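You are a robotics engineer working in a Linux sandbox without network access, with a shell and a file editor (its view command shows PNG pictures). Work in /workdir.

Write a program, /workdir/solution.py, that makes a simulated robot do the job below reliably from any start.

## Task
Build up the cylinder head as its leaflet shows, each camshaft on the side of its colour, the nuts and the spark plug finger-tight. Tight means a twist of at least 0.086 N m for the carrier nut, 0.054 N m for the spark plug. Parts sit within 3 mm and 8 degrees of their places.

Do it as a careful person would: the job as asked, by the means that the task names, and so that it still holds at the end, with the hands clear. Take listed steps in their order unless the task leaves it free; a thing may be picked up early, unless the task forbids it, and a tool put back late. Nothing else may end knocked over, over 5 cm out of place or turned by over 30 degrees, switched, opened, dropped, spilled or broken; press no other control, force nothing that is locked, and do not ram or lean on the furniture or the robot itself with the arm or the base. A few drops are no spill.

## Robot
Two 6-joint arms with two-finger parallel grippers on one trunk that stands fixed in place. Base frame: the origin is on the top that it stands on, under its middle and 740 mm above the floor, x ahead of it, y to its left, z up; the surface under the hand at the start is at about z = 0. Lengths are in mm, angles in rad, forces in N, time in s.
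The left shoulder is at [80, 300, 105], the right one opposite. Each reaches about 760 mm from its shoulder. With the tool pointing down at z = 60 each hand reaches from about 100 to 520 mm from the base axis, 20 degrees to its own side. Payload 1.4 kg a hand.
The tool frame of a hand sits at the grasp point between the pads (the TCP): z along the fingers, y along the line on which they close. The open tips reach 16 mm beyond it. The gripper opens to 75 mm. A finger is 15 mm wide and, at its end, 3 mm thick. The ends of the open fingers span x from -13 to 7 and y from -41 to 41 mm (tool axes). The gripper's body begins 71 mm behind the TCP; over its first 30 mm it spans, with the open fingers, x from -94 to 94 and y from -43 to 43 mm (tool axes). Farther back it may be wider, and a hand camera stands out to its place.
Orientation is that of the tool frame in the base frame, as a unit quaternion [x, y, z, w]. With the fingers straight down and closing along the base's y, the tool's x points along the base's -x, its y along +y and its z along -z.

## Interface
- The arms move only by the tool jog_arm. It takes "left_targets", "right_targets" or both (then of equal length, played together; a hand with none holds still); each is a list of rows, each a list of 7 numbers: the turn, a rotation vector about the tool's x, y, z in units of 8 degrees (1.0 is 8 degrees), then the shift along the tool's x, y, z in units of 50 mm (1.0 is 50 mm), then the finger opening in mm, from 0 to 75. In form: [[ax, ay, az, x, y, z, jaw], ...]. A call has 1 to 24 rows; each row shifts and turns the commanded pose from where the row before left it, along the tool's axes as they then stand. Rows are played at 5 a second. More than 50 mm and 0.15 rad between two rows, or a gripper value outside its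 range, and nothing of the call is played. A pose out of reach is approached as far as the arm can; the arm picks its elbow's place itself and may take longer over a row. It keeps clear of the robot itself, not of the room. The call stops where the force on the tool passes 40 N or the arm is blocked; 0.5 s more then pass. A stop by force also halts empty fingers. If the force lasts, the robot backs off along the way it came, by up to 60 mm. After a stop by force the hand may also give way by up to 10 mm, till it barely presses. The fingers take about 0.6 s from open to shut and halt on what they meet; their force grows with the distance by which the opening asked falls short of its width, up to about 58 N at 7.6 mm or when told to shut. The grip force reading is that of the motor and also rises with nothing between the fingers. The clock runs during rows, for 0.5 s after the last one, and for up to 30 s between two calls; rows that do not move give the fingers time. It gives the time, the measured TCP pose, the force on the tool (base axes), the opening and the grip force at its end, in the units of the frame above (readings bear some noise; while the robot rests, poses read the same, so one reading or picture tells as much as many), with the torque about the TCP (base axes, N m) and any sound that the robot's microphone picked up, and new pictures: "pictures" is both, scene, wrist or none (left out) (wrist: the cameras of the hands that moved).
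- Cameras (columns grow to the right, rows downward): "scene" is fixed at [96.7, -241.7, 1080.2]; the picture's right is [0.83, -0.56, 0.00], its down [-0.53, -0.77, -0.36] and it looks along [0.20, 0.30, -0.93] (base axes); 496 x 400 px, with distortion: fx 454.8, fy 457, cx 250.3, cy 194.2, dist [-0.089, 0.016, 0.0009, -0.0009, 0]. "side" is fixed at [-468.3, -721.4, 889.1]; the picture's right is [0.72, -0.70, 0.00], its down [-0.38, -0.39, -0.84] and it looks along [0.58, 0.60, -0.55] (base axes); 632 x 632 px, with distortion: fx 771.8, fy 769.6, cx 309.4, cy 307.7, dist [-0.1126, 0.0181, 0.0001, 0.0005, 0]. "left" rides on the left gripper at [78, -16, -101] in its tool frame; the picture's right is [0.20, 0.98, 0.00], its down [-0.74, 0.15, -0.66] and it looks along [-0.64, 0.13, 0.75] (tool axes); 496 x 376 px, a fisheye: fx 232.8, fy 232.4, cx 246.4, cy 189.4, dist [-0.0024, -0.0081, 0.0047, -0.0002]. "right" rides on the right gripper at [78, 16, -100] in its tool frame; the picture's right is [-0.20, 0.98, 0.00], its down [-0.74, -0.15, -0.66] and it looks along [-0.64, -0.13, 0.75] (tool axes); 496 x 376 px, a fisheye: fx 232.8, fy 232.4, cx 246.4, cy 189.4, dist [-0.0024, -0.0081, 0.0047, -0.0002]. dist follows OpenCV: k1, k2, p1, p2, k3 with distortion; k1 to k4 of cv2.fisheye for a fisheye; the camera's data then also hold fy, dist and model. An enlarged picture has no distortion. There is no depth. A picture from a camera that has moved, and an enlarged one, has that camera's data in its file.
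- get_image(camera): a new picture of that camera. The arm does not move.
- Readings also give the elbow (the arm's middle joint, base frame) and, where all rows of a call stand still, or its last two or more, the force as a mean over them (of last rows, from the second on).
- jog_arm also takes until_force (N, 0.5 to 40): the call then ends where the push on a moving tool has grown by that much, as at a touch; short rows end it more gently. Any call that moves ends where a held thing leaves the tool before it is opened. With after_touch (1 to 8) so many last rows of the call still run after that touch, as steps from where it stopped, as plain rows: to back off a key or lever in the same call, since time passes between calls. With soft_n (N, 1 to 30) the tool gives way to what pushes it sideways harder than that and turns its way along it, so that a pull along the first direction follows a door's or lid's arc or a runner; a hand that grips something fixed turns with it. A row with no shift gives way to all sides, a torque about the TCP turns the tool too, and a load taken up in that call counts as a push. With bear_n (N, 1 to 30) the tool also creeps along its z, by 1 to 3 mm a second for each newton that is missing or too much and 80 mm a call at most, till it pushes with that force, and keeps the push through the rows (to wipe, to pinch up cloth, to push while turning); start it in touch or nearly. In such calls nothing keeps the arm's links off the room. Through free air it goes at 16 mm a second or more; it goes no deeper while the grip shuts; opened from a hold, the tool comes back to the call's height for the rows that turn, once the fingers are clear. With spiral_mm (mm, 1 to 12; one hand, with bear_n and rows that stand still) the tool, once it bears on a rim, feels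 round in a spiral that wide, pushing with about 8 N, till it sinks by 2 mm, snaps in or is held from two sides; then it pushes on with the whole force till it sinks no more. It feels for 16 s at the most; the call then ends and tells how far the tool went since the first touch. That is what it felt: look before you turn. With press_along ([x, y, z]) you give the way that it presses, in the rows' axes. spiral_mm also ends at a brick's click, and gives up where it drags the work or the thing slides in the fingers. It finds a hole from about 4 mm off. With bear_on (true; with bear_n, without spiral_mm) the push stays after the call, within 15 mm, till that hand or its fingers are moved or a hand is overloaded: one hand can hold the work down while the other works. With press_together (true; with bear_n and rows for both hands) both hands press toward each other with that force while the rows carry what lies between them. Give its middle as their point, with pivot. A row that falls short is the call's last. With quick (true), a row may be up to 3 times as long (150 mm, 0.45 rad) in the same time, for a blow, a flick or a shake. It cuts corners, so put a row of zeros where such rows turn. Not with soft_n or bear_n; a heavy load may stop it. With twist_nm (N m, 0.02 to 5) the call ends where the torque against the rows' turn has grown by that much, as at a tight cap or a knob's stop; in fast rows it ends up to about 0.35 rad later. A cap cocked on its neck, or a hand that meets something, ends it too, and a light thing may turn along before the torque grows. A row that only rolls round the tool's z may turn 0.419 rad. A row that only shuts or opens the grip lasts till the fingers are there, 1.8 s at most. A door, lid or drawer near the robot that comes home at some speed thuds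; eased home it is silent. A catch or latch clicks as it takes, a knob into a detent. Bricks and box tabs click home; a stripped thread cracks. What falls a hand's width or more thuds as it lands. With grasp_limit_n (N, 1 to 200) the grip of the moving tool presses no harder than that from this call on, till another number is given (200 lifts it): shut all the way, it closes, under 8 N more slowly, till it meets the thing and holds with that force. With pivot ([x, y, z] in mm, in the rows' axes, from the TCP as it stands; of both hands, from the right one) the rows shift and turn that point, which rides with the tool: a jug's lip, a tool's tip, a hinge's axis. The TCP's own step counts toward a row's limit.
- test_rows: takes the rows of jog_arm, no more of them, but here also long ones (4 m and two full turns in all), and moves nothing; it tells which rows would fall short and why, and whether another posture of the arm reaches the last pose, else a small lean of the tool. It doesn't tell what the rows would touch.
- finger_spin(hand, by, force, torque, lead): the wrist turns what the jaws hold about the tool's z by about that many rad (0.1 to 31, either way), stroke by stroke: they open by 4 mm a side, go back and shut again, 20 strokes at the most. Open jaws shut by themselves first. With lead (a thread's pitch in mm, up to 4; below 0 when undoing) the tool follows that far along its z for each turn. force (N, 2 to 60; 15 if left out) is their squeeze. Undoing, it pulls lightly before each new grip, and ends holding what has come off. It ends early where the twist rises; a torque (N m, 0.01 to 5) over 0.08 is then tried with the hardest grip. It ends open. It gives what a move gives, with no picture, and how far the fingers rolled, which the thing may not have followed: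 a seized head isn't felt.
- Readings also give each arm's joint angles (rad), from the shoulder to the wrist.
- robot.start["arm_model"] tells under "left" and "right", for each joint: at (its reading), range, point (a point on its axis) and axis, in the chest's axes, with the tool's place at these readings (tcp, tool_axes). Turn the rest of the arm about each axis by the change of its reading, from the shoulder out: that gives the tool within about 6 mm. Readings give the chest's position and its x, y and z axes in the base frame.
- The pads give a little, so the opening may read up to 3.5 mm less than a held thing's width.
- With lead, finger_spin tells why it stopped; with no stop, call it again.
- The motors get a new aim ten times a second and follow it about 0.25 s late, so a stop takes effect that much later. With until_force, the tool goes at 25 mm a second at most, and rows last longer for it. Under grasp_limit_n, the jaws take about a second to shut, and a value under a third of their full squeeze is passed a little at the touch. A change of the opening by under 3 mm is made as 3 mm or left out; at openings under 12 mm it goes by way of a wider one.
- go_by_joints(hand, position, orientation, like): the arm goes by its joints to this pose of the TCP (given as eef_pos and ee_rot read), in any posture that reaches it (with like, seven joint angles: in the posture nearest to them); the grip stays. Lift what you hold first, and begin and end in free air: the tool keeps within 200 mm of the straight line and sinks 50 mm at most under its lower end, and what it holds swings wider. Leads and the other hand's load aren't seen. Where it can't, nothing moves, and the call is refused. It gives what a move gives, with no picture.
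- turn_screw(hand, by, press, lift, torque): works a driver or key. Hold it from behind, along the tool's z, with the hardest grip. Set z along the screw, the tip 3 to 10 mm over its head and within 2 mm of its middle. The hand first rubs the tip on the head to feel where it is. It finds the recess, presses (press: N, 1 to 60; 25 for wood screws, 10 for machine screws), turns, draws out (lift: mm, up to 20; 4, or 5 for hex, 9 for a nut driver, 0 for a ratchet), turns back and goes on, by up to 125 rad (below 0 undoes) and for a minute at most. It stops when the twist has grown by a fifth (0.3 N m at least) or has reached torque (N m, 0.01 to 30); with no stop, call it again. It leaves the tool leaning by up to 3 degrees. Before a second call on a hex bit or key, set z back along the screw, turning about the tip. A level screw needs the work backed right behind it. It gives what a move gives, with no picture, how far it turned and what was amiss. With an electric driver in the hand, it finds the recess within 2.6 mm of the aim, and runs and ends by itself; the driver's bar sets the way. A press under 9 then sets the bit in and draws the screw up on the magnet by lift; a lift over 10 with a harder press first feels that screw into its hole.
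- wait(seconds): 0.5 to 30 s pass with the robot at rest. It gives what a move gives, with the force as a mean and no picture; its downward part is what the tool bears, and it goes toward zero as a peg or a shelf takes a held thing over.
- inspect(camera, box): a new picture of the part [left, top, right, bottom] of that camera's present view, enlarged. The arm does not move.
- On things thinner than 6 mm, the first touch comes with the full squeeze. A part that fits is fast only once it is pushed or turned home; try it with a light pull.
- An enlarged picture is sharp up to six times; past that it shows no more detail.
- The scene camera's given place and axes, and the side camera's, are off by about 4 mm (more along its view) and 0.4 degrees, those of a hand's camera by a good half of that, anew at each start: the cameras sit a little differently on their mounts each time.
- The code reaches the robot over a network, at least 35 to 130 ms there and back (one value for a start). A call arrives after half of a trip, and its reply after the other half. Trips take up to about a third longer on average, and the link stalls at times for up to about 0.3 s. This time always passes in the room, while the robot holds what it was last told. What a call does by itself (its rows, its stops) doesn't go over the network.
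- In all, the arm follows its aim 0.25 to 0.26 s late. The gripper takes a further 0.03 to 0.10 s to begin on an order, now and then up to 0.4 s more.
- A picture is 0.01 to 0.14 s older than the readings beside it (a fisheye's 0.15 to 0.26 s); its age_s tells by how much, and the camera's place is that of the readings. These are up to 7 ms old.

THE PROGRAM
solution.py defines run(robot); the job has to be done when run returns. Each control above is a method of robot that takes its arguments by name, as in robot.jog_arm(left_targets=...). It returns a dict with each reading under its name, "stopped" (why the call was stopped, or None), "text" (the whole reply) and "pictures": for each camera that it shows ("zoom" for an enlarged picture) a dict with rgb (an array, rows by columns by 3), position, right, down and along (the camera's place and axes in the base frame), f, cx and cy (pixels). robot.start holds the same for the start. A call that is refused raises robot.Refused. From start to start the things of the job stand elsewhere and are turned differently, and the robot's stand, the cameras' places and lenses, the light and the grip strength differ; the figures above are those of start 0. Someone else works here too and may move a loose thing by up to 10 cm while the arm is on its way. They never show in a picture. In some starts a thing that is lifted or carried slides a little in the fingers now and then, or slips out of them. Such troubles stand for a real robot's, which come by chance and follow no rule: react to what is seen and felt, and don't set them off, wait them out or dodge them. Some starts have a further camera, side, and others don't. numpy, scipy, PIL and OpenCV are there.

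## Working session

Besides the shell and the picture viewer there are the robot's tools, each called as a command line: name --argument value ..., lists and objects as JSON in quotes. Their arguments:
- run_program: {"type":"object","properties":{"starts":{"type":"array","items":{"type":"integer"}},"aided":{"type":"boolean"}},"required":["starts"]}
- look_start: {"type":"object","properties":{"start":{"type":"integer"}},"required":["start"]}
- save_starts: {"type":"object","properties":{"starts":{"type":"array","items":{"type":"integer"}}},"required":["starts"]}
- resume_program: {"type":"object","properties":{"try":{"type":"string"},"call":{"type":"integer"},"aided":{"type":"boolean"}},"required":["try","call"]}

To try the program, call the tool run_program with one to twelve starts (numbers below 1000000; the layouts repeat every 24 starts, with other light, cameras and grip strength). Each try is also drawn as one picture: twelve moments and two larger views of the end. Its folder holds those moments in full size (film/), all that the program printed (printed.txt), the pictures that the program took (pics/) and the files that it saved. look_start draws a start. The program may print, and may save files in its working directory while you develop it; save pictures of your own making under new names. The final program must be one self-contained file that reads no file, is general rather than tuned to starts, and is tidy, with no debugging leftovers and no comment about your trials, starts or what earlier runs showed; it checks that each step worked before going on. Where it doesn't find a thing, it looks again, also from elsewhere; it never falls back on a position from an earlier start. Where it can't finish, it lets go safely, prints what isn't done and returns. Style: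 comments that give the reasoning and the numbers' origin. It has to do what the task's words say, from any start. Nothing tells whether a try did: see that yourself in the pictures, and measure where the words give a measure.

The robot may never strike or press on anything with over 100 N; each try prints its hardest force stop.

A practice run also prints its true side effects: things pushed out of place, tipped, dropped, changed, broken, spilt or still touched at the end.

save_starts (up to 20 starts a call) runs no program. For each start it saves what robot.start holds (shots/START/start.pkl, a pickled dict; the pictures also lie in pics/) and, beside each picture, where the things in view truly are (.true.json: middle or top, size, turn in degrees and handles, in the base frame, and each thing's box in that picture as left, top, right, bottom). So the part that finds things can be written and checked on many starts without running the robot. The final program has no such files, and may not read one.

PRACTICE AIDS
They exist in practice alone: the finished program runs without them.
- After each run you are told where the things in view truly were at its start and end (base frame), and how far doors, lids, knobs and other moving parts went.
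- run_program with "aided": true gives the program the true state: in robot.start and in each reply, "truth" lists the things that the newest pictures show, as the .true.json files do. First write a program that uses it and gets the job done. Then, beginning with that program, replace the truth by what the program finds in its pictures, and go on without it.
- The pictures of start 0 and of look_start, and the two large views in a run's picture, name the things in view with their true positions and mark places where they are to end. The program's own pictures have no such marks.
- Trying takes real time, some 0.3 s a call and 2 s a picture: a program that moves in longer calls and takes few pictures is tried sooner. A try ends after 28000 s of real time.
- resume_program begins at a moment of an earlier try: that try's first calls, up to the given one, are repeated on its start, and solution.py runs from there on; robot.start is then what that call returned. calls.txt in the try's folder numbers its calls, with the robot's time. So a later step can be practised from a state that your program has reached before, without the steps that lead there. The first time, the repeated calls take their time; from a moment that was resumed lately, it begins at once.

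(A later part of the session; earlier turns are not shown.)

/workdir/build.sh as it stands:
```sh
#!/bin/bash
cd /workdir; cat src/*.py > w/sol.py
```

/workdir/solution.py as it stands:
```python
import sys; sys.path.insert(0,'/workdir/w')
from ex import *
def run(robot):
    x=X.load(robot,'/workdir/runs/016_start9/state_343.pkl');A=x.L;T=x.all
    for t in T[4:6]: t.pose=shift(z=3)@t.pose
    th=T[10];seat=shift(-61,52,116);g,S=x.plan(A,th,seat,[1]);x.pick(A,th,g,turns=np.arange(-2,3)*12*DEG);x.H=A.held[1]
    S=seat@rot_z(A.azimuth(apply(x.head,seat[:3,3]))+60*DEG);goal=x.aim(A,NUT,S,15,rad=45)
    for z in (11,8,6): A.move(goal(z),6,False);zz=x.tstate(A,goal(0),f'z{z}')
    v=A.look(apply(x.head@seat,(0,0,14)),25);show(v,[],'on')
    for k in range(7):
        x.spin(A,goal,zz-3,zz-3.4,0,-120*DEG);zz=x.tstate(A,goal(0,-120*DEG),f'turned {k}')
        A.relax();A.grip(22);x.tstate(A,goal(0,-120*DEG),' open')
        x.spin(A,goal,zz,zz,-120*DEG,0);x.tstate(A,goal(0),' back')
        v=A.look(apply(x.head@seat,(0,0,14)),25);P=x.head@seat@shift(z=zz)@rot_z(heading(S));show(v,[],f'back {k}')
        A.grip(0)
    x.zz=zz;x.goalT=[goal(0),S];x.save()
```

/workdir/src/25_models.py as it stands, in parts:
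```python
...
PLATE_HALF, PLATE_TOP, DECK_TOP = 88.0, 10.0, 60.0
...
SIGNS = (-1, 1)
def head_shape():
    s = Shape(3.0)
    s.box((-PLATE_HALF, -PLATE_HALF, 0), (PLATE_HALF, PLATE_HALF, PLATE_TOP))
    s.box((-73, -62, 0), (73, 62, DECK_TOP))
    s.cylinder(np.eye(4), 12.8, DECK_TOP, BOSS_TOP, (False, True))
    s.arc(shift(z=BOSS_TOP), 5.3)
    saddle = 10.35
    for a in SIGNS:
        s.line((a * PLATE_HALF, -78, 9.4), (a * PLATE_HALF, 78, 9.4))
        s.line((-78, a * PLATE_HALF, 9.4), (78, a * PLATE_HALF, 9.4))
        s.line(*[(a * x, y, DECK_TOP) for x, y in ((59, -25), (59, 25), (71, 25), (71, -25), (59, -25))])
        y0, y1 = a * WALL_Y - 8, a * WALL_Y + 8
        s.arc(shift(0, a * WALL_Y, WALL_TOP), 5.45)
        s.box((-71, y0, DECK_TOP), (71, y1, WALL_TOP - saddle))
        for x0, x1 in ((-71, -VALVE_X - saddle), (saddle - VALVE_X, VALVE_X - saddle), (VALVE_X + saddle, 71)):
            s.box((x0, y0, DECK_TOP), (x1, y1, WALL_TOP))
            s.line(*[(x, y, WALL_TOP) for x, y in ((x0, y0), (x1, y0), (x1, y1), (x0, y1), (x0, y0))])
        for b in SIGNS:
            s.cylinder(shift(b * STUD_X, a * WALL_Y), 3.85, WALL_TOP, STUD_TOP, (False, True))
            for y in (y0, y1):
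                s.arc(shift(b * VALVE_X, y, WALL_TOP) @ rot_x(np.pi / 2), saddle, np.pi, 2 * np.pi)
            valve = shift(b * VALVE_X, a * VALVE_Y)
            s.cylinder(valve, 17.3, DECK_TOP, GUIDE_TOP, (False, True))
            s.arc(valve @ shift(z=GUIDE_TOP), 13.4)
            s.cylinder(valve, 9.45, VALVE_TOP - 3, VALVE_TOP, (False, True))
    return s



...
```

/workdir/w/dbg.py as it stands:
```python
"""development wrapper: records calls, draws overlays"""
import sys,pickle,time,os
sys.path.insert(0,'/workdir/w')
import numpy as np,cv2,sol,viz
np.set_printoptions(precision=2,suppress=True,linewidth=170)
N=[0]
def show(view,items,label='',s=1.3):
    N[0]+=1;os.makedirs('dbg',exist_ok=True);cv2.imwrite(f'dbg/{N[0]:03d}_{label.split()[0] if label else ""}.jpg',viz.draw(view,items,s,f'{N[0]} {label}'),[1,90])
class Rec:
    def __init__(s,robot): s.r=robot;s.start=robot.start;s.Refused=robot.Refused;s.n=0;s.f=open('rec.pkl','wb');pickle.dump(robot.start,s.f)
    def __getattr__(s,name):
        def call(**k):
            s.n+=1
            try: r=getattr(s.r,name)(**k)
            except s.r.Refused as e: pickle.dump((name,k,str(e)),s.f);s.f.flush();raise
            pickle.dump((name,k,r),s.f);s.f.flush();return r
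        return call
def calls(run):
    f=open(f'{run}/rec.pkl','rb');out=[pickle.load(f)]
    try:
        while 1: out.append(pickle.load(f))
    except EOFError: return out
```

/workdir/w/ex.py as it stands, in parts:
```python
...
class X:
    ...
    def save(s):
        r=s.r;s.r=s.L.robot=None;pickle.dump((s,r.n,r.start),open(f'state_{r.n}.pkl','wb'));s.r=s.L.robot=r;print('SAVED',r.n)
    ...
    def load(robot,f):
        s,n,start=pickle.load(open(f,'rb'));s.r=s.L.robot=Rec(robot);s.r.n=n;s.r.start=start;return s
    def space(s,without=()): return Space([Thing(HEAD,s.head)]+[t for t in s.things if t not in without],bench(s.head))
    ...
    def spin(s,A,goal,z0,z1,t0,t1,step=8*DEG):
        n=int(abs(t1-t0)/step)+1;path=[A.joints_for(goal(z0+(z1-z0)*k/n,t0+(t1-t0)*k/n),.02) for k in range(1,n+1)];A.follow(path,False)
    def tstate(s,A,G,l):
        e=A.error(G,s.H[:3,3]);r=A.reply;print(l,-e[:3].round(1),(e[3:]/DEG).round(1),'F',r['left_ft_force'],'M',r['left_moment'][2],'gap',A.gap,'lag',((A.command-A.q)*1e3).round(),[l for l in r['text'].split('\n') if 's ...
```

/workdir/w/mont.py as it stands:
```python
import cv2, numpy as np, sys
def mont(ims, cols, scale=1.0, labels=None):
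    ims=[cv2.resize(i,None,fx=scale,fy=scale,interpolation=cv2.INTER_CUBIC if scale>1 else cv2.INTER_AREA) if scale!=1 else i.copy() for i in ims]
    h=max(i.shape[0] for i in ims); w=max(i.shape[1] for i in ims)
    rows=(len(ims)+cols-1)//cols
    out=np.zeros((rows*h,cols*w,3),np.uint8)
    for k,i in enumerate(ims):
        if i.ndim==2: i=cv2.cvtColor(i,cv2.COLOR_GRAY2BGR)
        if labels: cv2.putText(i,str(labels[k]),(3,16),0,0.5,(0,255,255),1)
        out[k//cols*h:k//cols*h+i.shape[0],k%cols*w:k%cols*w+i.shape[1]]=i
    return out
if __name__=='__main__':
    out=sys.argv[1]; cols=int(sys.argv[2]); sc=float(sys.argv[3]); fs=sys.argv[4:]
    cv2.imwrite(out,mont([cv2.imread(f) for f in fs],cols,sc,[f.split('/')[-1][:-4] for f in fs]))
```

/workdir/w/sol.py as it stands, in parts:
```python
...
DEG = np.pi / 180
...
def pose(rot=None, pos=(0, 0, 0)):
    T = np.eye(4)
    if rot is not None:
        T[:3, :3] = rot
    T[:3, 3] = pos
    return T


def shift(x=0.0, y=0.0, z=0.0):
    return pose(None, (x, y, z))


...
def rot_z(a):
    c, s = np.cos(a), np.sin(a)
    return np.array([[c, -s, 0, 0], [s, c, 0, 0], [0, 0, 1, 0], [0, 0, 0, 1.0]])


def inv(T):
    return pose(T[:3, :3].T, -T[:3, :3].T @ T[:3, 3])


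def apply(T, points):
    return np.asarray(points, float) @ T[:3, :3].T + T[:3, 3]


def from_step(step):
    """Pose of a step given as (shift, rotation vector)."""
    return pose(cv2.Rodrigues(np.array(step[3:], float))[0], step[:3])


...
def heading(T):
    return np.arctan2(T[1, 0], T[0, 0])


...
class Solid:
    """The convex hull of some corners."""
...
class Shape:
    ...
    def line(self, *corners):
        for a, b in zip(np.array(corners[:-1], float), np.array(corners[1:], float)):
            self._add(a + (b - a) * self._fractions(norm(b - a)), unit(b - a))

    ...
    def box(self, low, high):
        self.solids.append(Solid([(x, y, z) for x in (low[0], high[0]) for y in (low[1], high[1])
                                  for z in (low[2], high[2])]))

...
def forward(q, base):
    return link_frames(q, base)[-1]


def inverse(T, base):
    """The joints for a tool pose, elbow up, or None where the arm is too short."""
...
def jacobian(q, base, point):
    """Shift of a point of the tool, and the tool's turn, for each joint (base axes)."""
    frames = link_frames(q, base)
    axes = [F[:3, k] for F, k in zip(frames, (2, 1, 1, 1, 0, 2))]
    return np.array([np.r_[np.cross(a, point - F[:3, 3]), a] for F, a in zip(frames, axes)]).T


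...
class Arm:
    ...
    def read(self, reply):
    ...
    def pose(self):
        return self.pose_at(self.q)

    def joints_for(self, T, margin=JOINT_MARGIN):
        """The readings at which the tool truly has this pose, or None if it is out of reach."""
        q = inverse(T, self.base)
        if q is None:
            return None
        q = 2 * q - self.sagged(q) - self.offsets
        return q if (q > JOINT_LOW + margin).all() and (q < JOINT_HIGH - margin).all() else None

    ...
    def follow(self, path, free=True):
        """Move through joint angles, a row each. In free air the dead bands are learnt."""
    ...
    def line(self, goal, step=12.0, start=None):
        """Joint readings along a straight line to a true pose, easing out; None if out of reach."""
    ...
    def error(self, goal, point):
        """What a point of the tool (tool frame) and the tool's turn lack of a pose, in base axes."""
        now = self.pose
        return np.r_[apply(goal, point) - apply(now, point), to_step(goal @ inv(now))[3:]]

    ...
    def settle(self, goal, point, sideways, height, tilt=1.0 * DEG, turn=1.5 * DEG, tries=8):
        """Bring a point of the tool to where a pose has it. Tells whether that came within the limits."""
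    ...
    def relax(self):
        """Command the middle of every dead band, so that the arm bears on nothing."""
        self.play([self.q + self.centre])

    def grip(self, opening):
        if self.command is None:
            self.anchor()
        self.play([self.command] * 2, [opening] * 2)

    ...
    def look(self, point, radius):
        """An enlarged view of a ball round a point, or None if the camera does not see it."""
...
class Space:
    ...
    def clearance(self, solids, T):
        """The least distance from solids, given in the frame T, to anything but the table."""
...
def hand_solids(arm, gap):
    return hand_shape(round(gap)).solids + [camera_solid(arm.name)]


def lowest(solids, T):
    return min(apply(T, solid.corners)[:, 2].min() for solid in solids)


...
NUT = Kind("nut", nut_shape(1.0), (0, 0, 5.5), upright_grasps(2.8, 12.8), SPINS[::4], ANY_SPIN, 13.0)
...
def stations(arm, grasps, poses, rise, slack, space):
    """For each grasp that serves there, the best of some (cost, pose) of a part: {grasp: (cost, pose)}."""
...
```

```bash
cd /workdir/w; cat > t.py <<'E'
from ex import *
s,n,start=pickle.load(open('../runs/016_start9/state_343.pkl','rb'));A=s.L;th=s.all[10];print(th.pose,th.kn,s.head)
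for t in s.things: print(t.kn,t.pose[:3,3],heading(t.pose))
a=stations(A,NUT.grasps,[(0,th.pose@T) for T in NUT.turns],40,6,s.space());print([(NUT.grasps.index(g),c) for g,(c,P) in a.items()])
g=NUT.grasps[1];sp=s.space()
for T in NUT.turns:
    G=th.pose@T@g.pose;so=hand_solids(A,24.8);print(A.joints_for(G),lowest(so,G),sp.clearance(so,G))
E
python3 t.py
```

```text
[[  1.   0.   0. 269.]
 [  0.   1.   0. -24.]
 [  0.   0.   1.   0.]
 [  0.   0.   0.   1.]] nut [[  1.    -0.     0.   366.04]
 [  0.     1.     0.    80.09]
 [  0.     0.     1.     0.  ]
 [  0.     0.     0.     1.  ]]
tappet [128. 242.   0.] 0.0
nut [269. -24.   0.] 0.0
nut [522.  -8.   0.] 0.017453292519943295
nut [157.  78.   0.] 1.9024088846738192
nut [ 547. -192.    0.] 2.426007660272118
spark plug [ 426. -123.   11.] 0.0
tappet [404.11  61.23  62.  ] -0.25811357003993063
tappet [403.97  99.23  62.  ] -1.305311121236529
tappet [328.11  60.95  62.  ] -1.8289098968348272
dowel [366.23  28.09  84.  ] -0.5199129578390808
dowel [365.85 132.09  84.  ] -1.567110509035678
camshaft [404.04  80.23  98.  ] 0.003685817759218777
camshaft [328.04  79.95  98.  ] 0.003685817759218777
carrier [366.23  28.09  98.  ] 0.003685817759218777
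carrier [365.85 132.09  98.  ] 0.003685817759218777
[(0, np.float64(3.305791472460802))]
[-1.    0.45  1.67  0.88 -0.19 -0.92] 2.8000000000000007 -4.079623600616031
[-1.    0.53  1.55  1.17 -0.2  -2.  ] 2.8000000000000007 -18.07878939337276
None 2.8000000000000007 0.6275720424410149
None 2.8000000000000007 -0.17397451529950558
[-0.99  0.46  1.66  0.91  0.24  1.16] 2.8000000000000007 -12.078775103434676
[-0.99  0.42  1.72  0.75  0.03  0.12] 2.8000000000000007 0.6555901525283616
```

```bash
cd /workdir; sed -i 's/th=T\[10\]/th=T[12]/' solution.py; python3 - <<'E'
p='/workdir/src/25_models.py';s=open(p).read()
s=s.replace("""    s.box((-PLATE_HALF, -PLATE_HALF, 0), (PLATE_HALF, PLATE_HALF, PLATE_TOP))
""","""    s.solids.append(Solid([(a * x, b * y, z) for a in SIGNS for b in SIGNS for z in (0, PLATE_TOP)
                           for x, y in ((PLATE_HALF, 82), (82, PLATE_HALF))]))
""")
open(p,'w').write(s)
E
./build.sh
```

```text
(no output)
```

resume_program --try "016_start9" --call 343

```text
start 9: the program ran to its end; ended at 667 s after 80 calls; force stops 0; side effects: none; picture: runs/018_start9/film.png
truly, at the start (base frame, mm): blue inlet camshaft middle [452.0, 285.0, 34.0], turned -90.0 degrees; red exhaust camshaft middle [368.0, 285.0, 34.0], turned -90.0 degrees; bucket tappet middle [313.0, 243.0, 11.0], turned -104.0 degrees; bucket tappet middle [536.0, 183.0, 11.0], turned 98.0 degrees; bucket tappet middle [128.0, 242.0, 11.0], turned 97.0 degrees; bucket tappet middle [515.0, 336.0, 11.0], turned 86.0 degrees; dowel pin middle [236.0, 129.0, 12.0], turned -93.0 degrees; cam carrier middle [318.0, -116.0, 9.0], turned 133.0 degrees; dowel pin middle [515.0, 24.0, 12.0], turned 154.0 degrees; cam carrier middle [267.0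, 226.0, 9.0], turned 176.0 degrees; carrier nut middle [269.0, -24.0, 6.0], turned 0.0 degrees; carrier nut middle [522.0, -8.0, 6.0], turned 1.0 degrees; carrier nut middle [157.0, 78.0, 6.0], turned 109.0 degrees; carrier nut middle [547.0, -192.0, 6.0], turned 139.0 degrees; spark plug middle [426.0, -123.0, 48.0], turned -101.0 degrees; large golden gear middle [377.0, -285.0, 19.0], turned -90.0 degrees
truly, at the end (base frame, mm): blue inlet camshaft middle [403.0, 87.0, 98.0], turned -90.0 degrees; red exhaust camshaft middle [326.0, 88.0, 98.0], turned -90.0 degrees; bucket tappet middle [403.0, 61.0, 73.0], turned -103.0 degrees; bucket tappet middle [404.0, 99.0, 73.0], turned 38.0 degrees; bucket tappet middle [128.0, 242.0, 11.0], turned 97.0 degrees; bucket tappet middle [327.0, 62.0, 73.0], turned -34.0 degrees; cam carrier middle [365.0, 27.0, 107.0], turned -90.0 degrees; dowel pin middle [365.0, 132.0, 99.0], turned 141.0 degrees; cam carrier middle [365.0, 132.0, 107.0], turned -90.0 degrees; carrier nut middle [269.0, -24.0, 6.0], turned 0.0 degrees; carrier nut middle [522.0, -8.0, 6.0], turned 1.0 degrees; carrier nut middle [304.0, 132.0, 127.0], turned -32.0 degrees; carrier nut middle [547.0, -192.0, 6.0], turned 139.0 degrees; spark plug middle [426.0, -123.0, 48.0], turned -101.0 degrees; large golden gear middle [377.0, -285.0, 19.0], turned -90.0 degrees; thrust collar middle [460.0, -265.0, 22.0], turned -90.0 degrees
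g [  5. -21.  11.  -8.   7.  10.] 
z6 [0.1 0.1 8.1] [0.  0.1 0.2] F [2.3, -1.6, 4.1] M -0.02 gap 12.1 lag [  5. -19.  17. -12.   7.  -6.] 
turned 0 [-0.3 -0.7  7.4] [ 0.5  0.2 -0.1] F [-2.2, 1.0, -0.4] M 0.09 gap 12.1 lag [-8.  5. -7. 12.  1. 15.] 
 open [-0.4 -0.9  7.6] [ 0.6  0.3 -0. ] F [2.2, -1.6, 1.1] M 0.0 gap 21.8 lag [-0. -9. -2.  5. -3.  4.] 
 back [ 0.4 -0.5  8.9] [0.2 0.4 0.4] F [-3.2, 2.2, -2.5] M -0.06 gap 21.8 lag [  5.   3. -11.  17. -14.  -9.] 
turned 1 [-0.6 -1.1  8.3] [ 0.8  0.2 -0.4] F [-1.7, 2.7, 0.6] M 0.04 gap 12.1 lag [-8.  6. -2.  8. -1. 21.] 
 open [-0.9 -1.1  8.4] [ 0.7  0.2 -0.4] F [1.6, 0.0, 1.4] M 0.0 gap 21.8 lag [ 1. -9. -2.  4. -1.  5.] 
 back [1.7 0.8 9.6] [0.1 0.1 0. ] F [-1.2, 1.3, -1.6] M -0.05 gap 21.8 lag [ -1.  -3.  -4.  12. -15.  -9.] 
turned 2 [-0.4 -1.8  9.3] [ 1.1 -0.  -0.3] F [-0.9, 0.0, 1.2] M 0.05 gap 12.1 lag [-11.   5.  -1.   9.  -9.  15.] 
 open [-0.1 -1.2  9.3] [ 1.1  0.1 -0.3] F [1.7, 0.0, 0.6] M 0.04 gap 21.8 lag [ -3. -10.  -2.   5.  -3.   4.] 
 back [ 2.6  2.7 11.2] [-0.1  0.1 -0.2] F [-2.3, 2.2, -2.8] M -0.02 gap 21.8 lag [ -6.  -3.  -2.   9. -12. -12.] 
turned 3 [-0.4 -2.6 10.7] [ 1.4  0.1 -0.2] F [-1.7, 0.8, -0.2] M 0.05 gap 12.1 lag [-11.   7.  -2.  11. -13.  15.] 
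 open [-0.2 -2.1 10.9] [ 1.4  0.1 -0.4] F [-0.3, -0.5, 1.1] M 0.01 gap 21.8 lag [ -2. -10.  -1.   4.  -2.   6.] 
 back [ 1.7  0.9 12.1] [0.2 0.3 0.2] F [-3.4, 2.1, -3.3] M -0.03 gap 21.8 lag [ -1.   1.  -8.  16. -15. -12.] 
turned 4 [-0.2 -2.4 11.9] [ 1.1 -0.4 -0.2] F [-1.7, 0.4, -0.7] M 0.11 gap 11.7 lag [-12.  -2.   8.   2. -13.  13.] 
 open [-0.  -2.3 11.9] [ 1.1 -0.3 -0.2] F [-0.1, -1.5, 0.2] M 0.01 gap 21.8 lag [ -1. -11.  -1.   4.  -2.   6.] 
 back [ 2.2  1.9 13.9] [ 0.3  0.3 -0. ] F [-2.6, 0.5, -2.0] M -0.04 gap 21.8 lag [ -6.   3.  -8.  17. -17. -14.] 
turned 5 [-0.2 -3.1 11.5] [ 1.4 -0.4 -0.1] F [-4.5, 2.1, -1.6] M 0.06 gap 0.0 lag [-13.  -1.   1.  10. -17.  10.] 
 open [ 1.6 -6.3 15.1] [2.2 0.1 0.1] F [-2.0, -0.3, -0.5] M 0.02 gap 21.8 lag [  0.  -9.  11.   6. -10.   4.] 
 back [ 3.8  2.  13.5] [ 0.3  0.3 -0.2] F [-0.8, 1.2, -1.5] M -0.04 gap 21.8 lag [ -9.  -3.  -2.  15. -17. -14.] 
turned 6 [ 0.2 -3.  11.6] [ 1.5 -0.6 -0.1] F [-2.5, -0.3, 0.1] M 0.07 gap 0.0 lag [-16.  -5.   6.   5. -21.   9.] 
 open [ 2.7 -7.  16.4] [ 2.6  0.1 -0. ] F [0.2, -1.0, 1.1] M 0.02 gap 21.8 lag [ -1.  -8.  14.   7. -13.   5.] 
 back [ 3.9  2.6 13.8] [ 0.3 -0.  -0.2] F [-1.6, 1.5, -2.2] M -0.01 gap 21.8 lag [-13.  -6.   3.  10. -19. -17.] 
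SAVED 423
```

```bash
cd /workdir/runs/018_start9; cat printed.txt | cut -c1-150; python3 ../../w/mont.py m.png 4 0.55 dbg/*.jpg
```

```text
PLAN nut 1 1.4 2.0
part 0.91 [0.61 1.37 0.74] [-0.02  0.02  1.34] grasp [-0.97 -0.15 -0.78] 12.1 58.5
inhand 0.86 [-0.22  0.27  0.58] [-0.15 -1.96 -0.62] sd [0.35 0.16 0.34]
head 0.83 [ 1.54  0.84 -0.88] aim False 9 [ 0.76 -0.43 -0.08] [-0.39  0.28 -0.09]
aim True 4 [-0.3  -0.82 -0.17] [-0.51  0.69 -1.54]
aim False 9 [-1.36  0.24  1.81] [-0.79 -0.36  2.35]
z11 [-0.3 -0.6 10.1] [-0.1  0.1  0.1] F [2.6, -1.1, 0.5] M -0.04 gap 12.1 lag [  8. -20.   7.  -3.  10.  -2.] 
z8 [-0.1  0.2  8.1] [-0.1 -0.1  0.2] F [2.6, -2.0, 1.8] M 0.05 gap 12.1 lag [  5. -21.  11.  -8.   7.  10.] 
z6 [0.1 0.1 8.1] [0.  0.1 0.2] F [2.3, -1.6, 4.1] M -0.02 gap 12.1 lag [  5. -19.  17. -12.   7.  -6.] 
turned 0 [-0.3 -0.7  7.4] [ 0.5  0.2 -0.1] F [-2.2, 1.0, -0.4] M 0.09 gap 12.1 lag [-8.  5. -7. 12.  1. 15.] 
 open [-0.4 -0.9  7.6] [ 0.6  0.3 -0. ] F [2.2, -1.6, 1.1] M 0.0 gap 21.8 lag [-0. -9. -2.  5. -3.  4.] 
 back [ 0.4 -0.5  8.9] [0.2 0.4 0.4] F [-3.2, 2.2, -2.5] M -0.06 gap 21.8 lag [  5.   3. -11.  17. -14.  -9.] 
turned 1 [-0.6 -1.1  8.3] [ 0.8  0.2 -0.4] F [-1.7, 2.7, 0.6] M 0.04 gap 12.1 lag [-8.  6. -2.  8. -1. 21.] 
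 open [-0.9 -1.1  8.4] [ 0.7  0.2 -0.4] F [1.6, 0.0, 1.4] M 0.0 gap 21.8 lag [ 1. -9. -2.  4. -1.  5.] 
 back [1.7 0.8 9.6] [0.1 0.1 0. ] F [-1.2, 1.3, -1.6] M -0.05 gap 21.8 lag [ -1.  -3.  -4.  12. -15.  -9.] 
turned 2 [-0.4 -1.8  9.3] [ 1.1 -0.  -0.3] F [-0.9, 0.0, 1.2] M 0.05 gap 12.1 lag [-11.   5.  -1.   9.  -9.  15.] 
 open [-0.1 -1.2  9.3] [ 1.1  0.1 -0.3] F [1.7, 0.0, 0.6] M 0.04 gap 21.8 lag [ -3. -10.  -2.   5.  -3.   4.] 
 back [ 2.6  2.7 11.2] [-0.1  0.1 -0.2] F [-2.3, 2.2, -2.8] M -0.02 gap 21.8 lag [ -6.  -3.  -2.   9. -12. -12.] 
turned 3 [-0.4 -2.6 10.7] [ 1.4  0.1 -0.2] F [-1.7, 0.8, -0.2] M 0.05 gap 12.1 lag [-11.   7.  -2.  11. -13.  15.] 
 open [-0.2 -2.1 10.9] [ 1.4  0.1 -0.4] F [-0.3, -0.5, 1.1] M 0.01 gap 21.8 lag [ -2. -10.  -1.   4.  -2.   6.] 
 back [ 1.7  0.9 12.1] [0.2 0.3 0.2] F [-3.4, 2.1, -3.3] M -0.03 gap 21.8 lag [ -1.   1.  -8.  16. -15. -12.] 
turned 4 [-0.2 -2.4 11.9] [ 1.1 -0.4 -0.2] F [-1.7, 0.4, -0.7] M 0.11 gap 11.7 lag [-12.  -2.   8.   2. -13.  13.] 
 open [-0.  -2.3 11.9] [ 1.1 -0.3 -0.2] F [-0.1, -1.5, 0.2] M 0.01 gap 21.8 lag [ -1. -11.  -1.   4.  -2.   6.] 
 back [ 2.2  1.9 13.9] [ 0.3  0.3 -0. ] F [-2.6, 0.5, -2.0] M -0.04 gap 21.8 lag [ -6.   3.  -8.  17. -17. -14.] 
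turned 5 [-0.2 -3.1 11.5] [ 1.4 -0.4 -0.1] F [-4.5, 2.1, -1.6] M 0.06 gap 0.0 lag [-13.  -1.   1.  10. -17.  10.] 
 open [ 1.6 -6.3 15.1] [2.2 0.1 0.1] F [-2.0, -0.3, -0.5] M 0.02 gap 21.8 lag [  0.  -9.  11.   6. -10.   4.] 
 back [ 3.8  2.  13.5] [ 0.3  0.3 -0.2] F [-0.8, 1.2, -1.5] M -0.04 gap 21.8 lag [ -9.  -3.  -2.  15. -17. -14.] 
turned 6 [ 0.2 -3.  11.6] [ 1.5 -0.6 -0.1] F [-2.5, -0.3, 0.1] M 0.07 gap 0.0 lag [-16.  -5.   6.   5. -21.   9.] 
 open [ 2.7 -7.  16.4] [ 2.6  0.1 -0. ] F [0.2, -1.0, 1.1] M 0.02 gap 21.8 lag [ -1.  -8.  14.   7. -13.   5.] 
 back [ 3.9  2.6 13.8] [ 0.3 -0.  -0.2] F [-1.6, 1.5, -2.2] M -0.01 gap 21.8 lag [-13.  -6.   3.  10. -19. -17.] 
SAVED 423
```

View /workdir/runs/018_start9/m.png

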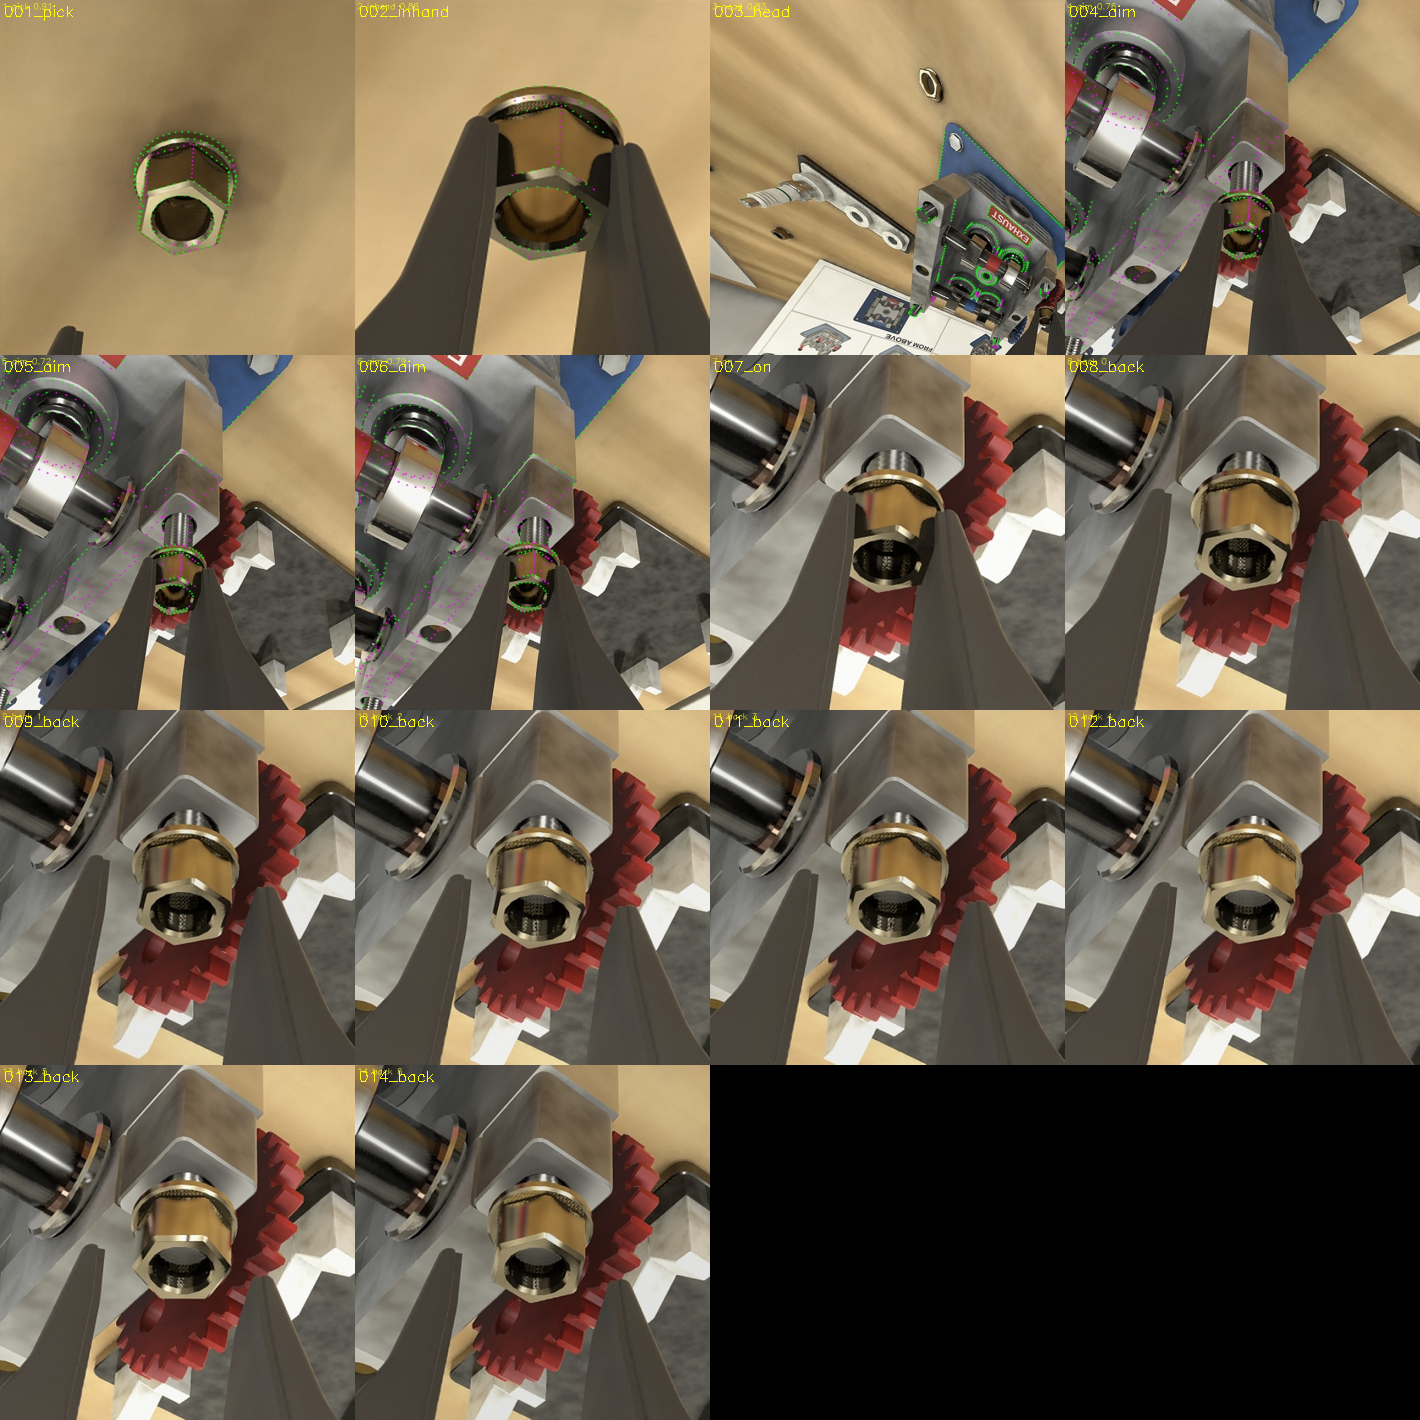

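```bash
cd /workdir; cat > solution.py <<'E'
import sys; sys.path.insert(0,'/workdir/w')
from ex import *
def run(robot):
    x=X.load(robot,'/workdir/runs/018_start9/state_423.pkl');A=x.L;G0,S=x.goalT;H=x.H;C=G0@H;A.held=None
    goal=lambda z,t=0:C@shift(z=z+1)@rot_z(t)@inv(H)
    A.grip(22);z=5.5;p=H[:3,3]
    def back(z,t):
        n=int(abs(t)/(8*DEG))+1
        if t:A.follow([A.joints_for(goal(z,t*(1-k/n)),.02) for k in range(1,n+1)])
        n=x.r.n;e=A.error(goal(z),p);A.settle(goal(z),p,1.3,1.3,2*DEG,3*DEG);print(' back',e[:3],x.r.n-n,end=' ')
    back(z,0)
    while z>.9:
        A.grip(0);x.spin(A,goal,z,z-.42,0,-120*DEG);z-=.417;x.tstate(A,goal(0,-120*DEG),f'turned {z:.1f}')
        A.relax();A.grip(22);back(z,-120*DEG)
    x.z=z;x.C=C;x.save()
    for k in range(5):
        v=A.look(apply(C,(0,0,6)),22);show(v,[],f'back {k}')
        A.grip(0);print()
        for t in range(0,120,20):
            x.spin(A,goal,z,z,-t*DEG,-(t+20)*DEG);x.tstate(A,goal(0,-(t+20)*DEG),f'{k} {t+20}')
        z=max(0,z-.42);A.relax();A.grip(22);back(z,-120*DEG)
    v=A.look(apply(C,(0,0,6)),22);show(v,[],f'end')
E
```

```text
(no output)
```

resume_program --try "018_start9" --call 423

```text
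start 9: the program ran to its end; ended at 963 s after 148 calls; force stops 0; side effects: none; picture: runs/019_start9/film.png
truly, at the start (base frame, mm): blue inlet camshaft middle [452.0, 285.0, 34.0], turned -90.0 degrees; red exhaust camshaft middle [368.0, 285.0, 34.0], turned -90.0 degrees; bucket tappet middle [313.0, 243.0, 11.0], turned -104.0 degrees; bucket tappet middle [536.0, 183.0, 11.0], turned 98.0 degrees; bucket tappet middle [128.0, 242.0, 11.0], turned 97.0 degrees; bucket tappet middle [515.0, 336.0, 11.0], turned 86.0 degrees; dowel pin middle [236.0, 129.0, 12.0], turned -93.0 degrees; cam carrier middle [318.0, -116.0, 9.0], turned 133.0 degrees; dowel pin middle [515.0, 24.0, 12.0], turned 154.0 degrees; cam carrier middle [267.0, 226.0, 9.0], turned 176.0 degrees; carrier nut middle [269.0, -24.0, 6.0], turned 0.0 degrees; carrier nut middle [522.0, -8.0, 6.0], turned 1.0 degrees; carrier nut middle [157.0, 78.0, 6.0], turned 109.0 degrees; carrier nut middle [547.0, -192.0, 6.0], turned 139.0 degrees; spark plug middle [426.0, -123.0, 48.0], turned -101.0 degrees; large golden gear middle [377.0, -285.0, 19.0], turned -90.0 degrees
truly, at the end (base frame, mm): blue inlet camshaft middle [403.0, 87.0, 98.0], turned -90.0 degrees; red exhaust camshaft middle [326.0, 88.0, 98.0], turned -90.0 degrees; bucket tappet middle [403.0, 61.0, 73.0], turned -103.0 degrees; bucket tappet middle [404.0, 99.0, 73.0], turned 38.0 degrees; bucket tappet middle [128.0, 242.0, 11.0], turned 97.0 degrees; bucket tappet middle [327.0, 62.0, 73.0], turned -34.0 degrees; cam carrier middle [365.0, 27.0, 107.0], turned -90.0 degrees; cam carrier middle [365.0, 132.0, 107.0], turned -90.0 degrees; carrier nut middle [269.0, -24.0, 6.0], turned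 0.0 degrees; carrier nut middle [522.0, -8.0, 6.0], turned 1.0 degrees; carrier nut middle [304.0, 132.0, 122.0], turned 164.0 degrees; carrier nut middle [547.0, -192.0, 6.0], turned 139.0 degrees; spark plug middle [426.0, -123.0, 48.0], turned -101.0 degrees; large golden gear middle [377.0, -285.0, 19.0], turned -90.0 degrees; thrust collar middle [460.0, -265.0, 22.0], turned -90.0 degrees; thrust collar middle [460.0, -327.0, 22.0], turned -90.0 degrees
1 gap 13.7 lag [-45. -30.   6.  13.  -2.  27.] 
1 80 [-0.8  0.3 -1. ] [-0.  -0.5 -0.9] F [-3.1, 0.5, 0.4] M 0.17 gap 13.3 lag [-39. -11. -14.  28.   2. -10.] 
1 100 [-0.6  0.7 -1.1] [-0.3 -0.5 -2. ] F [-3.1, 1.8, 0.2] M 0.24 gap 12.1 lag [-38. -13. -13.  30.   9.  10.] 
1 120 [-0.8  2.5 -1. ] [-0.4 -0.4 -3.1] F [-3.4, 2.1, -0.1] M 0.4 gap 13.3 lag [-41.  -7. -19.  35.  11.  27.] 
 back [-0.59 -1.28  0.77] 1 
2 20 [0.8 0.4 0.3] [ 0.1  0.1 -0.7] F [0.6, -1.3, 1.6] M 0.14 gap 13.7 lag [-41. -26.   6.  11.   6. -15.] 
2 40 [ 1.1 -0.7  0.4] [ 0.5  0.4 -1.4] F [1.6, -2.4, 1.3] M 0.24 gap 12.1 lag [-41. -22.   2.  19.   6.  -1.] 
2 60 [ 0.6 -0.9  0.4] [ 0.7 -0.  -3.4] F [0.2, 1.6, 0.2] M 0.41 gap 13.3 lag [-44. -25.   5.  16.   6.  31.] 
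2 80 [-0.8  0.4  0.4] [-0.  -0.7 -1.1] F [-4.0, 2.9, -1.2] M 0.15 gap 13.7 lag [-42. -15.  -5.  19.   2.  -6.] 
2 100 [-0.7  0.6  0.2] [ 0.1 -0.4 -1.2] F [-1.3, 1.1, 1.2] M 0.2 gap 12.1 lag [-41.  -9. -13.  28.   4.  -6.] 
2 120 [-0.6  2.6  0.1] [-0.6 -0.6 -3.3] F [-1.6, 1.2, -0.2] M 0.42 gap 13.3 lag [-43. -13.  -9.  25.  13.  29.] 
 back [-1.33  0.54  0.07] 1 
3 20 [0.5 1.  0.3] [-0.1  0.  -0.8] F [1.6, -1.8, 1.6] M 0.13 gap 13.7 lag [-40. -29.   8.   8.   9. -13.] 
3 40 [ 0.4 -0.3  0.1] [ 0.4  0.2 -0.8] F [2.9, -1.7, 1.1] M 0.09 gap 12.1 lag [-41. -24.   2.  18.   3. -11.] 
3 60 [ 0.7 -1.4  0.1] [ 0.9 -0.1 -3.6] F [1.3, 0.3, 1.3] M 0.55 gap 13.3 lag [-45. -26.   4.  19.   5.  34.] 
3 80 [-0.8  0.1  0.1] [ 0.2 -0.5 -1. ] F [-3.2, 1.0, -0.9] M 0.15 gap 13.7 lag [-42. -11. -11.  29.   0.  -9.] 
3 100 [-0.8  1.1 -0.1] [-0.2 -0.3 -0.5] F [-1.0, 1.6, 0.2] M 0.05 gap 12.1 lag [-40. -12. -11.  26.   7. -16.] 
3 120 [-0.6  3.2 -0.1] [-0.8 -0.5 -3.4] F [-2.4, 1.6, -0.2] M 0.48 gap 13.3 lag [-42. -15.  -8.  27.  18.  32.] 
 back [-0.35 -0.41  0.62] 0 
4 20 [ 0.6  0.3 -0.3] [-0.1 -0.  -0.9] F [1.8, -2.2, 2.6] M 0.14 gap 13.7 lag [-41. -31.   8.  10.   8. -11.] 
4 40 [ 1.5 -0.7 -0. ] [ 0.1  0.2 -0.4] F [2.9, -3.1, 3.3] M 0.09 gap 12.1 lag [-40. -31.   9.  16.   6. -18.] 
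4 60 [ 1.4 -1.5 -0.4] [ 0.7  0.  -3.5] F [0.1, -1.0, 2.0] M 0.47 gap 13.3 lag [-45. -29.   5.  21.   7.  31.] 
4 80 [-0.4 -0.2 -0.6] [ 0.2 -0.2 -1.3] F [-1.0, -0.5, 0.8] M 0.19 gap 13.7 lag [-41. -10. -16.  36.   5.  -3.] 
4 100 [-0.2  2.  -0.6] [-0.5 -0.2 -0.1] F [-2.7, 2.0, -0.5] M 0.07 gap 12.1 lag [-41. -12. -14.  29.  10. -25.] 
4 120 [-0.4  2.9 -0.5] [-0.8 -0.3 -3.3] F [-2.1, -0.2, 0.4] M 0.46 gap 13.3 lag [-42. -12. -13.  33.  19.  30.] 
 back [ 0.75 -0.39  0.51] 0
```

```bash
cd /workdir/runs/019_start9; head -32 printed.txt | cut -c1-170; python3 ../../w/mont.py m.png 6 0.35 dbg/*.jpg
```

```text
 back [-4.14 -2.44 -7.47] 8 turned 5.1 [-0.2  0.9  4.8] [-0.1 -0.2 -0. ] F [-0.8, -0.1, 0.4] M 0.07 gap 12.1 lag [-19.  -9.  -6.   3.   7.   4.] 
 back [-4.54 -1.13 -0.9 ] 1 turned 4.7 [-0.3 -0.8  5.2] [ 0.1 -0.2  0.2] F [-3.7, 1.5, -1.0] M 0.13 gap 12.1 lag [-20.  -7.  -3.  13.   2.   1.] 
 back [-2.76 -1.36  1.01] 1 turned 4.2 [-0.1  1.   5.4] [-0.2 -0.1  0.1] F [-0.5, 1.4, -0.1] M 0.07 gap 12.1 lag [-23.  -3.  -2.  10.   9.  -1.] 
 back [-2.43 -1.09  1.63] 1 turned 3.8 [-0.2 -0.7  4.5] [ 0.2 -0.1  0.3] F [-2.0, 1.5, -1.0] M 0.1 gap 12.1 lag [-25.  -4.  -6.  20.   2.  -4.] 
 back [-0.46 -0.09  0.94] 0 turned 3.4 [-0.3  0.   2.5] [-0.2 -0.3  0.2] F [-0.5, 1.2, -0.2] M 0.04 gap 12.1 lag [-25. -13.  -4.  21.   5.  -3.] 
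 back [ 0.17 -1.17  0.35] 0 turned 3.0 [-0.5  0.3  2.7] [ 0.1 -0.3  0.6] F [-0.5, 1.3, -0.7] M 0.06 gap 12.1 lag [-30.  -9.  -7.  20.  -1. -14.] 
 back [-0.21  0.37  0.21] 0 turned 2.6 [-0.2  1.   2.3] [-0.2 -0.8  0.8] F [0.0, 1.5, 0.1] M 0.05 gap 12.1 lag [-31. -16.   1.   9.  -0. -20.] 
 back [-0.85 -1.19  0.83] 1 turned 2.2 [-0.3  1.6  1.5] [-0.3 -0.5  0.5] F [0.3, 1.7, 0.0] M 0.03 gap 12.1 lag [-32. -14.  -5.  15.  -0. -17.] 
 back [-1.01 -1.16  0.99] 1 turned 1.7 [-0.1  0.6  3. ] [ 0.1 -0.3  0. ] F [-0.7, 0.7, -1.4] M 0.1 gap 12.1 lag [-34.  -9.  -4.  19.  -2. -20.] 
 back [-2.37 -0.84 -1.42] 3 turned 1.3 [-0.4  0.4  0.7] [ 0.  -0.3  0.1] F [-0.6, -0.2, -0.3] M 0.06 gap 12.1 lag [-35. -13.  -6.  28.   1. -19.] 
 back [ 0.45 -1.82 -0.48] 1 turned 0.9 [-0.3  0.2  1.6] [ 0.6 -0.1 -0.1] F [-1.5, 0.2, 0.2] M 0.07 gap 12.1 lag [-40.  -5. -11.  29.  -6. -19.] 
 back [ 1.18 -2.22  0.89] 5 turned 0.5 [-0.1  0.9  1. ] [-0.4 -0.6 -0.1] F [-2.8, 1.1, 0.0] M 0.11 gap 12.1 lag [-39. -15.  -3.  14.   3. -22.] 
 back [-1.41 -0.21 -1.1 ] 2 SAVED 513

0 20 [-0.7 -0.1  1.7] [ 0.4  0.1 -0.1] F [2.1, -1.4, 2.4] M 0.04 gap 12.1 lag [-38. -19.   3.  11.  -1. -22.] 
0 40 [-0.8 -0.1  1.5] [ 0.3 -0.3 -0.3] F [2.7, -1.1, 2.5] M 0.08 gap 12.1 lag [-39. -26.  10.   4.  -3. -19.] 
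0 60 [-0.5  0.1  1.6] [ 0.6 -0.2 -0.4] F [1.8, -1.0, 1.0] M 0.09 gap 12.1 lag [-42. -23.   7.   8.  -5. -19.] 
0 80 [-0.6  0.1  1.4] [ 0.5 -0.4 -0.4] F [-1.8, 1.5, 0.5] M 0.08 gap 12.1 lag [-42.  -5. -10.  24.  -6. -19.] 
0 100 [-0.6 -0.3  1.4] [ 0.4 -0.4 -0.3] F [-3.3, 2.6, -0.7] M 0.05 gap 12.1 lag [-40.  -6.  -9.  23.  -5. -21.] 
0 120 [-0.5  0.2  1.1] [ 0.5 -0.3 -0.5] F [-2.9, 1.8, -0.3] M 0.14 gap 12.1 lag [-42.  -5. -12.  26.  -6. -20.] 
 back [-0.63  0.52  1.08] 0 
1 20 [-1.1  0.3 -0.7] [-0.  -0.4 -1.6] F [2.9, -1.5, 1.2] M 0.28 gap 12.1 lag [-38. -29.   6.   4.   4.   3.] 
1 40 [-1.4  0.  -0.8] [ 0.3 -0.5 -3.7] F [0.6, -2.5, 0.0] M 0.46 gap 12.1 lag [-41. -28.   4.   5.   6.  38.] 
1 60 [ 0.2 -1.  -0.6] [ 0.7 -0.6 -3.2] F [2.9, -2.5, 1.5] M 0.41 gap 13.7 lag [-45. -30.   6.  13.  -2.  27.] 
1 80 [-0.8  0.3 -1. ] [-0.  -0.5 -0.9] F [-3.1, 0.5, 0.4] M 0.17 gap 13.3 lag [-39. -11. -14.  28.   2. -10.] 
1 100 [-0.6  0.7 -1.1] [-0.3 -0.5 -2. ] F [-3.1, 1.8, 0.2] M 0.24 gap 12.1 lag [-38. -13. -13.  30.   9.  10.] 
1 120 [-0.8  2.5 -1. ] [-0.4 -0.4 -3.1] F [-3.4, 2.1, -0.1] M 0.4 gap 13.3 lag [-41.  -7. -19.  35.  11.  27.] 
 back [-0.59 -1.28  0.77] 1 
2 20 [0.8 0.4 0.3] [ 0.1  0.1 -0.7] F [0.6, -1.3, 1.6] M 0.14 gap 13.7 lag [-41. -26.   6.  11.   6. -15.] 
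2 40 [ 1.1 -0.7  0.4] [ 0.5  0.4 -1.4] F [1.6, -2.4, 1.3] M 0.24 gap 12.1 lag [-41. -22.   2.  19.   6.  -1.] 
2 60 [ 0.6 -0.9  0.4] [ 0.7 -0.  -3.4] F [0.2, 1.6, 0.2] M 0.41 gap 13.3 lag [-44. -25.   5.  16.   6.  31.] 
2 80 [-0.8  0.4  0.4] [-0.  -0.7 -1.1] F [-4.0, 2.9, -1.2] M 0.15 gap 13.7 lag [-42. -15.  -5.  19.   2.  -6.] 
```

View /workdir/runs/019_start9/m.png

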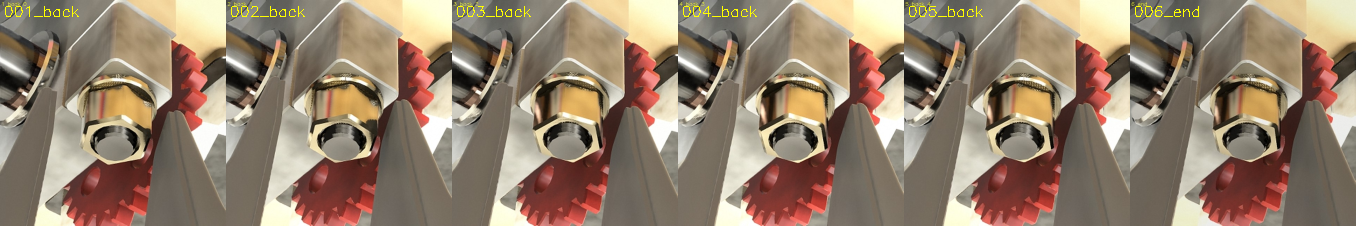

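```bash
cd /workdir/w; cat plot.py; cat > t.py <<'E'
from dbg import *
from sol import *
from ex import X
s,n,start=pickle.load(open('../runs/013_start9/state_67.pkl','rb'));A=s.L
T=forward(A.command,A.base);A.command=None;D=[];i=67;texts=set()
import re
for run in('016','018','019'):
  for n,k,r in calls(f'../runs/{run}_start9')[1:]:
    i+=1
    if n!='jog_arm': continue
    for row in k['left_targets']: T=T@from_step(np.r_[np.array(row[3:6])*50,np.array(row[:3])*8*DEG])
    A.read(r);q=A.q;c=inverse(T,A.base);tau=jacobian(q,A.base,forward(q,A.base)[:3,3]).T@np.r_[np.array(r['left_ft_force'])/1000,r['left_moment']]
    D.append(np.r_[i,len(k['left_targets']),c-q,tau,q])
    for l in r['text'].split('\n'): texts.add(re.sub(r'[-\d.]+','#',l)[:150])
D=np.array(D);np.save('tau.npy',D);print(texts)
for j in range(6):
    m=D[:,0]<340;a=np.polyfit(D[m,2+j],D[m,8+j],1);print(j,a,np.std(np.polyval(a,D[m,2+j])-D[m,8+j])/abs(a[0])*1e3)
im=np.full((900,1300,3),255,np.uint8)
for j in range(6):
    m=D[:,0]<340;a=np.polyfit(D[m,2+j],D[m,8+j],1);e=(D[:,2+j]-(D[:,8+j])/a[0])*1e3
    cv2.line(im,(0,75+150*j),(1300,75+150*j),(180,180,180))
    for x,y,n in zip(D[:,0],e,D[:,1]): cv2.circle(im,(int((x-67)*2.5),int(75+150*j-y*1.7)),2,(0,0,255) if n>12 else(0,0,0),-1)
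cv2.imwrite('m.png',im)
E
python3 t.py
```

```text
import numpy as np,cv2
def scatter(series,title='',W=320,H=260,xl=None,yl=None,line=False):
    im=np.full((H,W,3),255,np.uint8);cols=[(200,0,0),(0,0,200),(0,150,0),(0,150,200),(150,0,150),(0,0,0)]
    X=np.concatenate([s[0] for s in series]);Y=np.concatenate([s[1] for s in series])
    xl=xl or (X.min(),X.max()+1e-9);yl=yl or (Y.min(),Y.max()+1e-9)
    f=lambda x,y:(int(10+(x-xl[0])/(xl[1]-xl[0])*(W-20)),int(H-20-(y-yl[0])/(yl[1]-yl[0])*(H-45)))
    cv2.line(im,f(xl[0],0),f(xl[1],0),(200,200,200));cv2.line(im,f(0,yl[0]),f(0,yl[1]),(200,200,200))
    for k,s in enumerate(series):
        p=[f(x,y) for x,y in zip(*s)]
        for i,q in enumerate(p):
            cv2.circle(im,q,2,cols[k%6],-1)
            if line and i: cv2.line(im,p[i-1],q,cols[k%6])
    cv2.putText(im,f'{title} y[{yl[0]:.3g},{yl[1]:.3g}]',(3,13),0,.42,(0,0,0));cv2.putText(im,f'x[{xl[0]:.3g},{xl[1]:.3g}]',(3,H-4),0,.42,(0,0,0));cv2.rectangle(im,(0,0),(W-1,H-1),(0,0,0));return im
{'left_ee_rot: [#, #, #, #]', 'left_grip_force: #', 'left_finger_gap: #', 'right_ft_force: [#, #, #]', 'right_finger_gap: #', "left joints allow a turn about the tool's z of: [#, #]", 'right_eef_pos: [#, #, #]', 'left_mean force: [#, #, #]', 'right_ee_rot: [#, #, #, #]', 'clock: #', 'chest position: [#, #, #]', 'left_elbow: [#, #, #]', 'left_moment: [#, #, #]', 'left_eef_pos: [#, #, #]', 'right_moment: [#, #, #]', 'right_grip_force: #', 'left_ft_force: [#, #, #]', 'chest axes: [[#, #, #], [#, #, #], [#, #, #]]', 'right_joint angles: [#, #, #, #, #, #, #]', 'right_elbow: [#, #, #]', 'left_joint angles: [#, #, #, #, #, #, #]', 'right_mean force: [#, #, #]'}
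0 [-24.48   0.01] 10.791072318871553
1 [-31.95  -0.31] 27.649085044755825
2 [-63.     0.14] 12.17370806684223
3 [14.13 -0.08] 49.616469019495185
4 [-4.77 -0.  ] 24.103952774184016
5 [-3.28  0.01] 34.42861015569578
```

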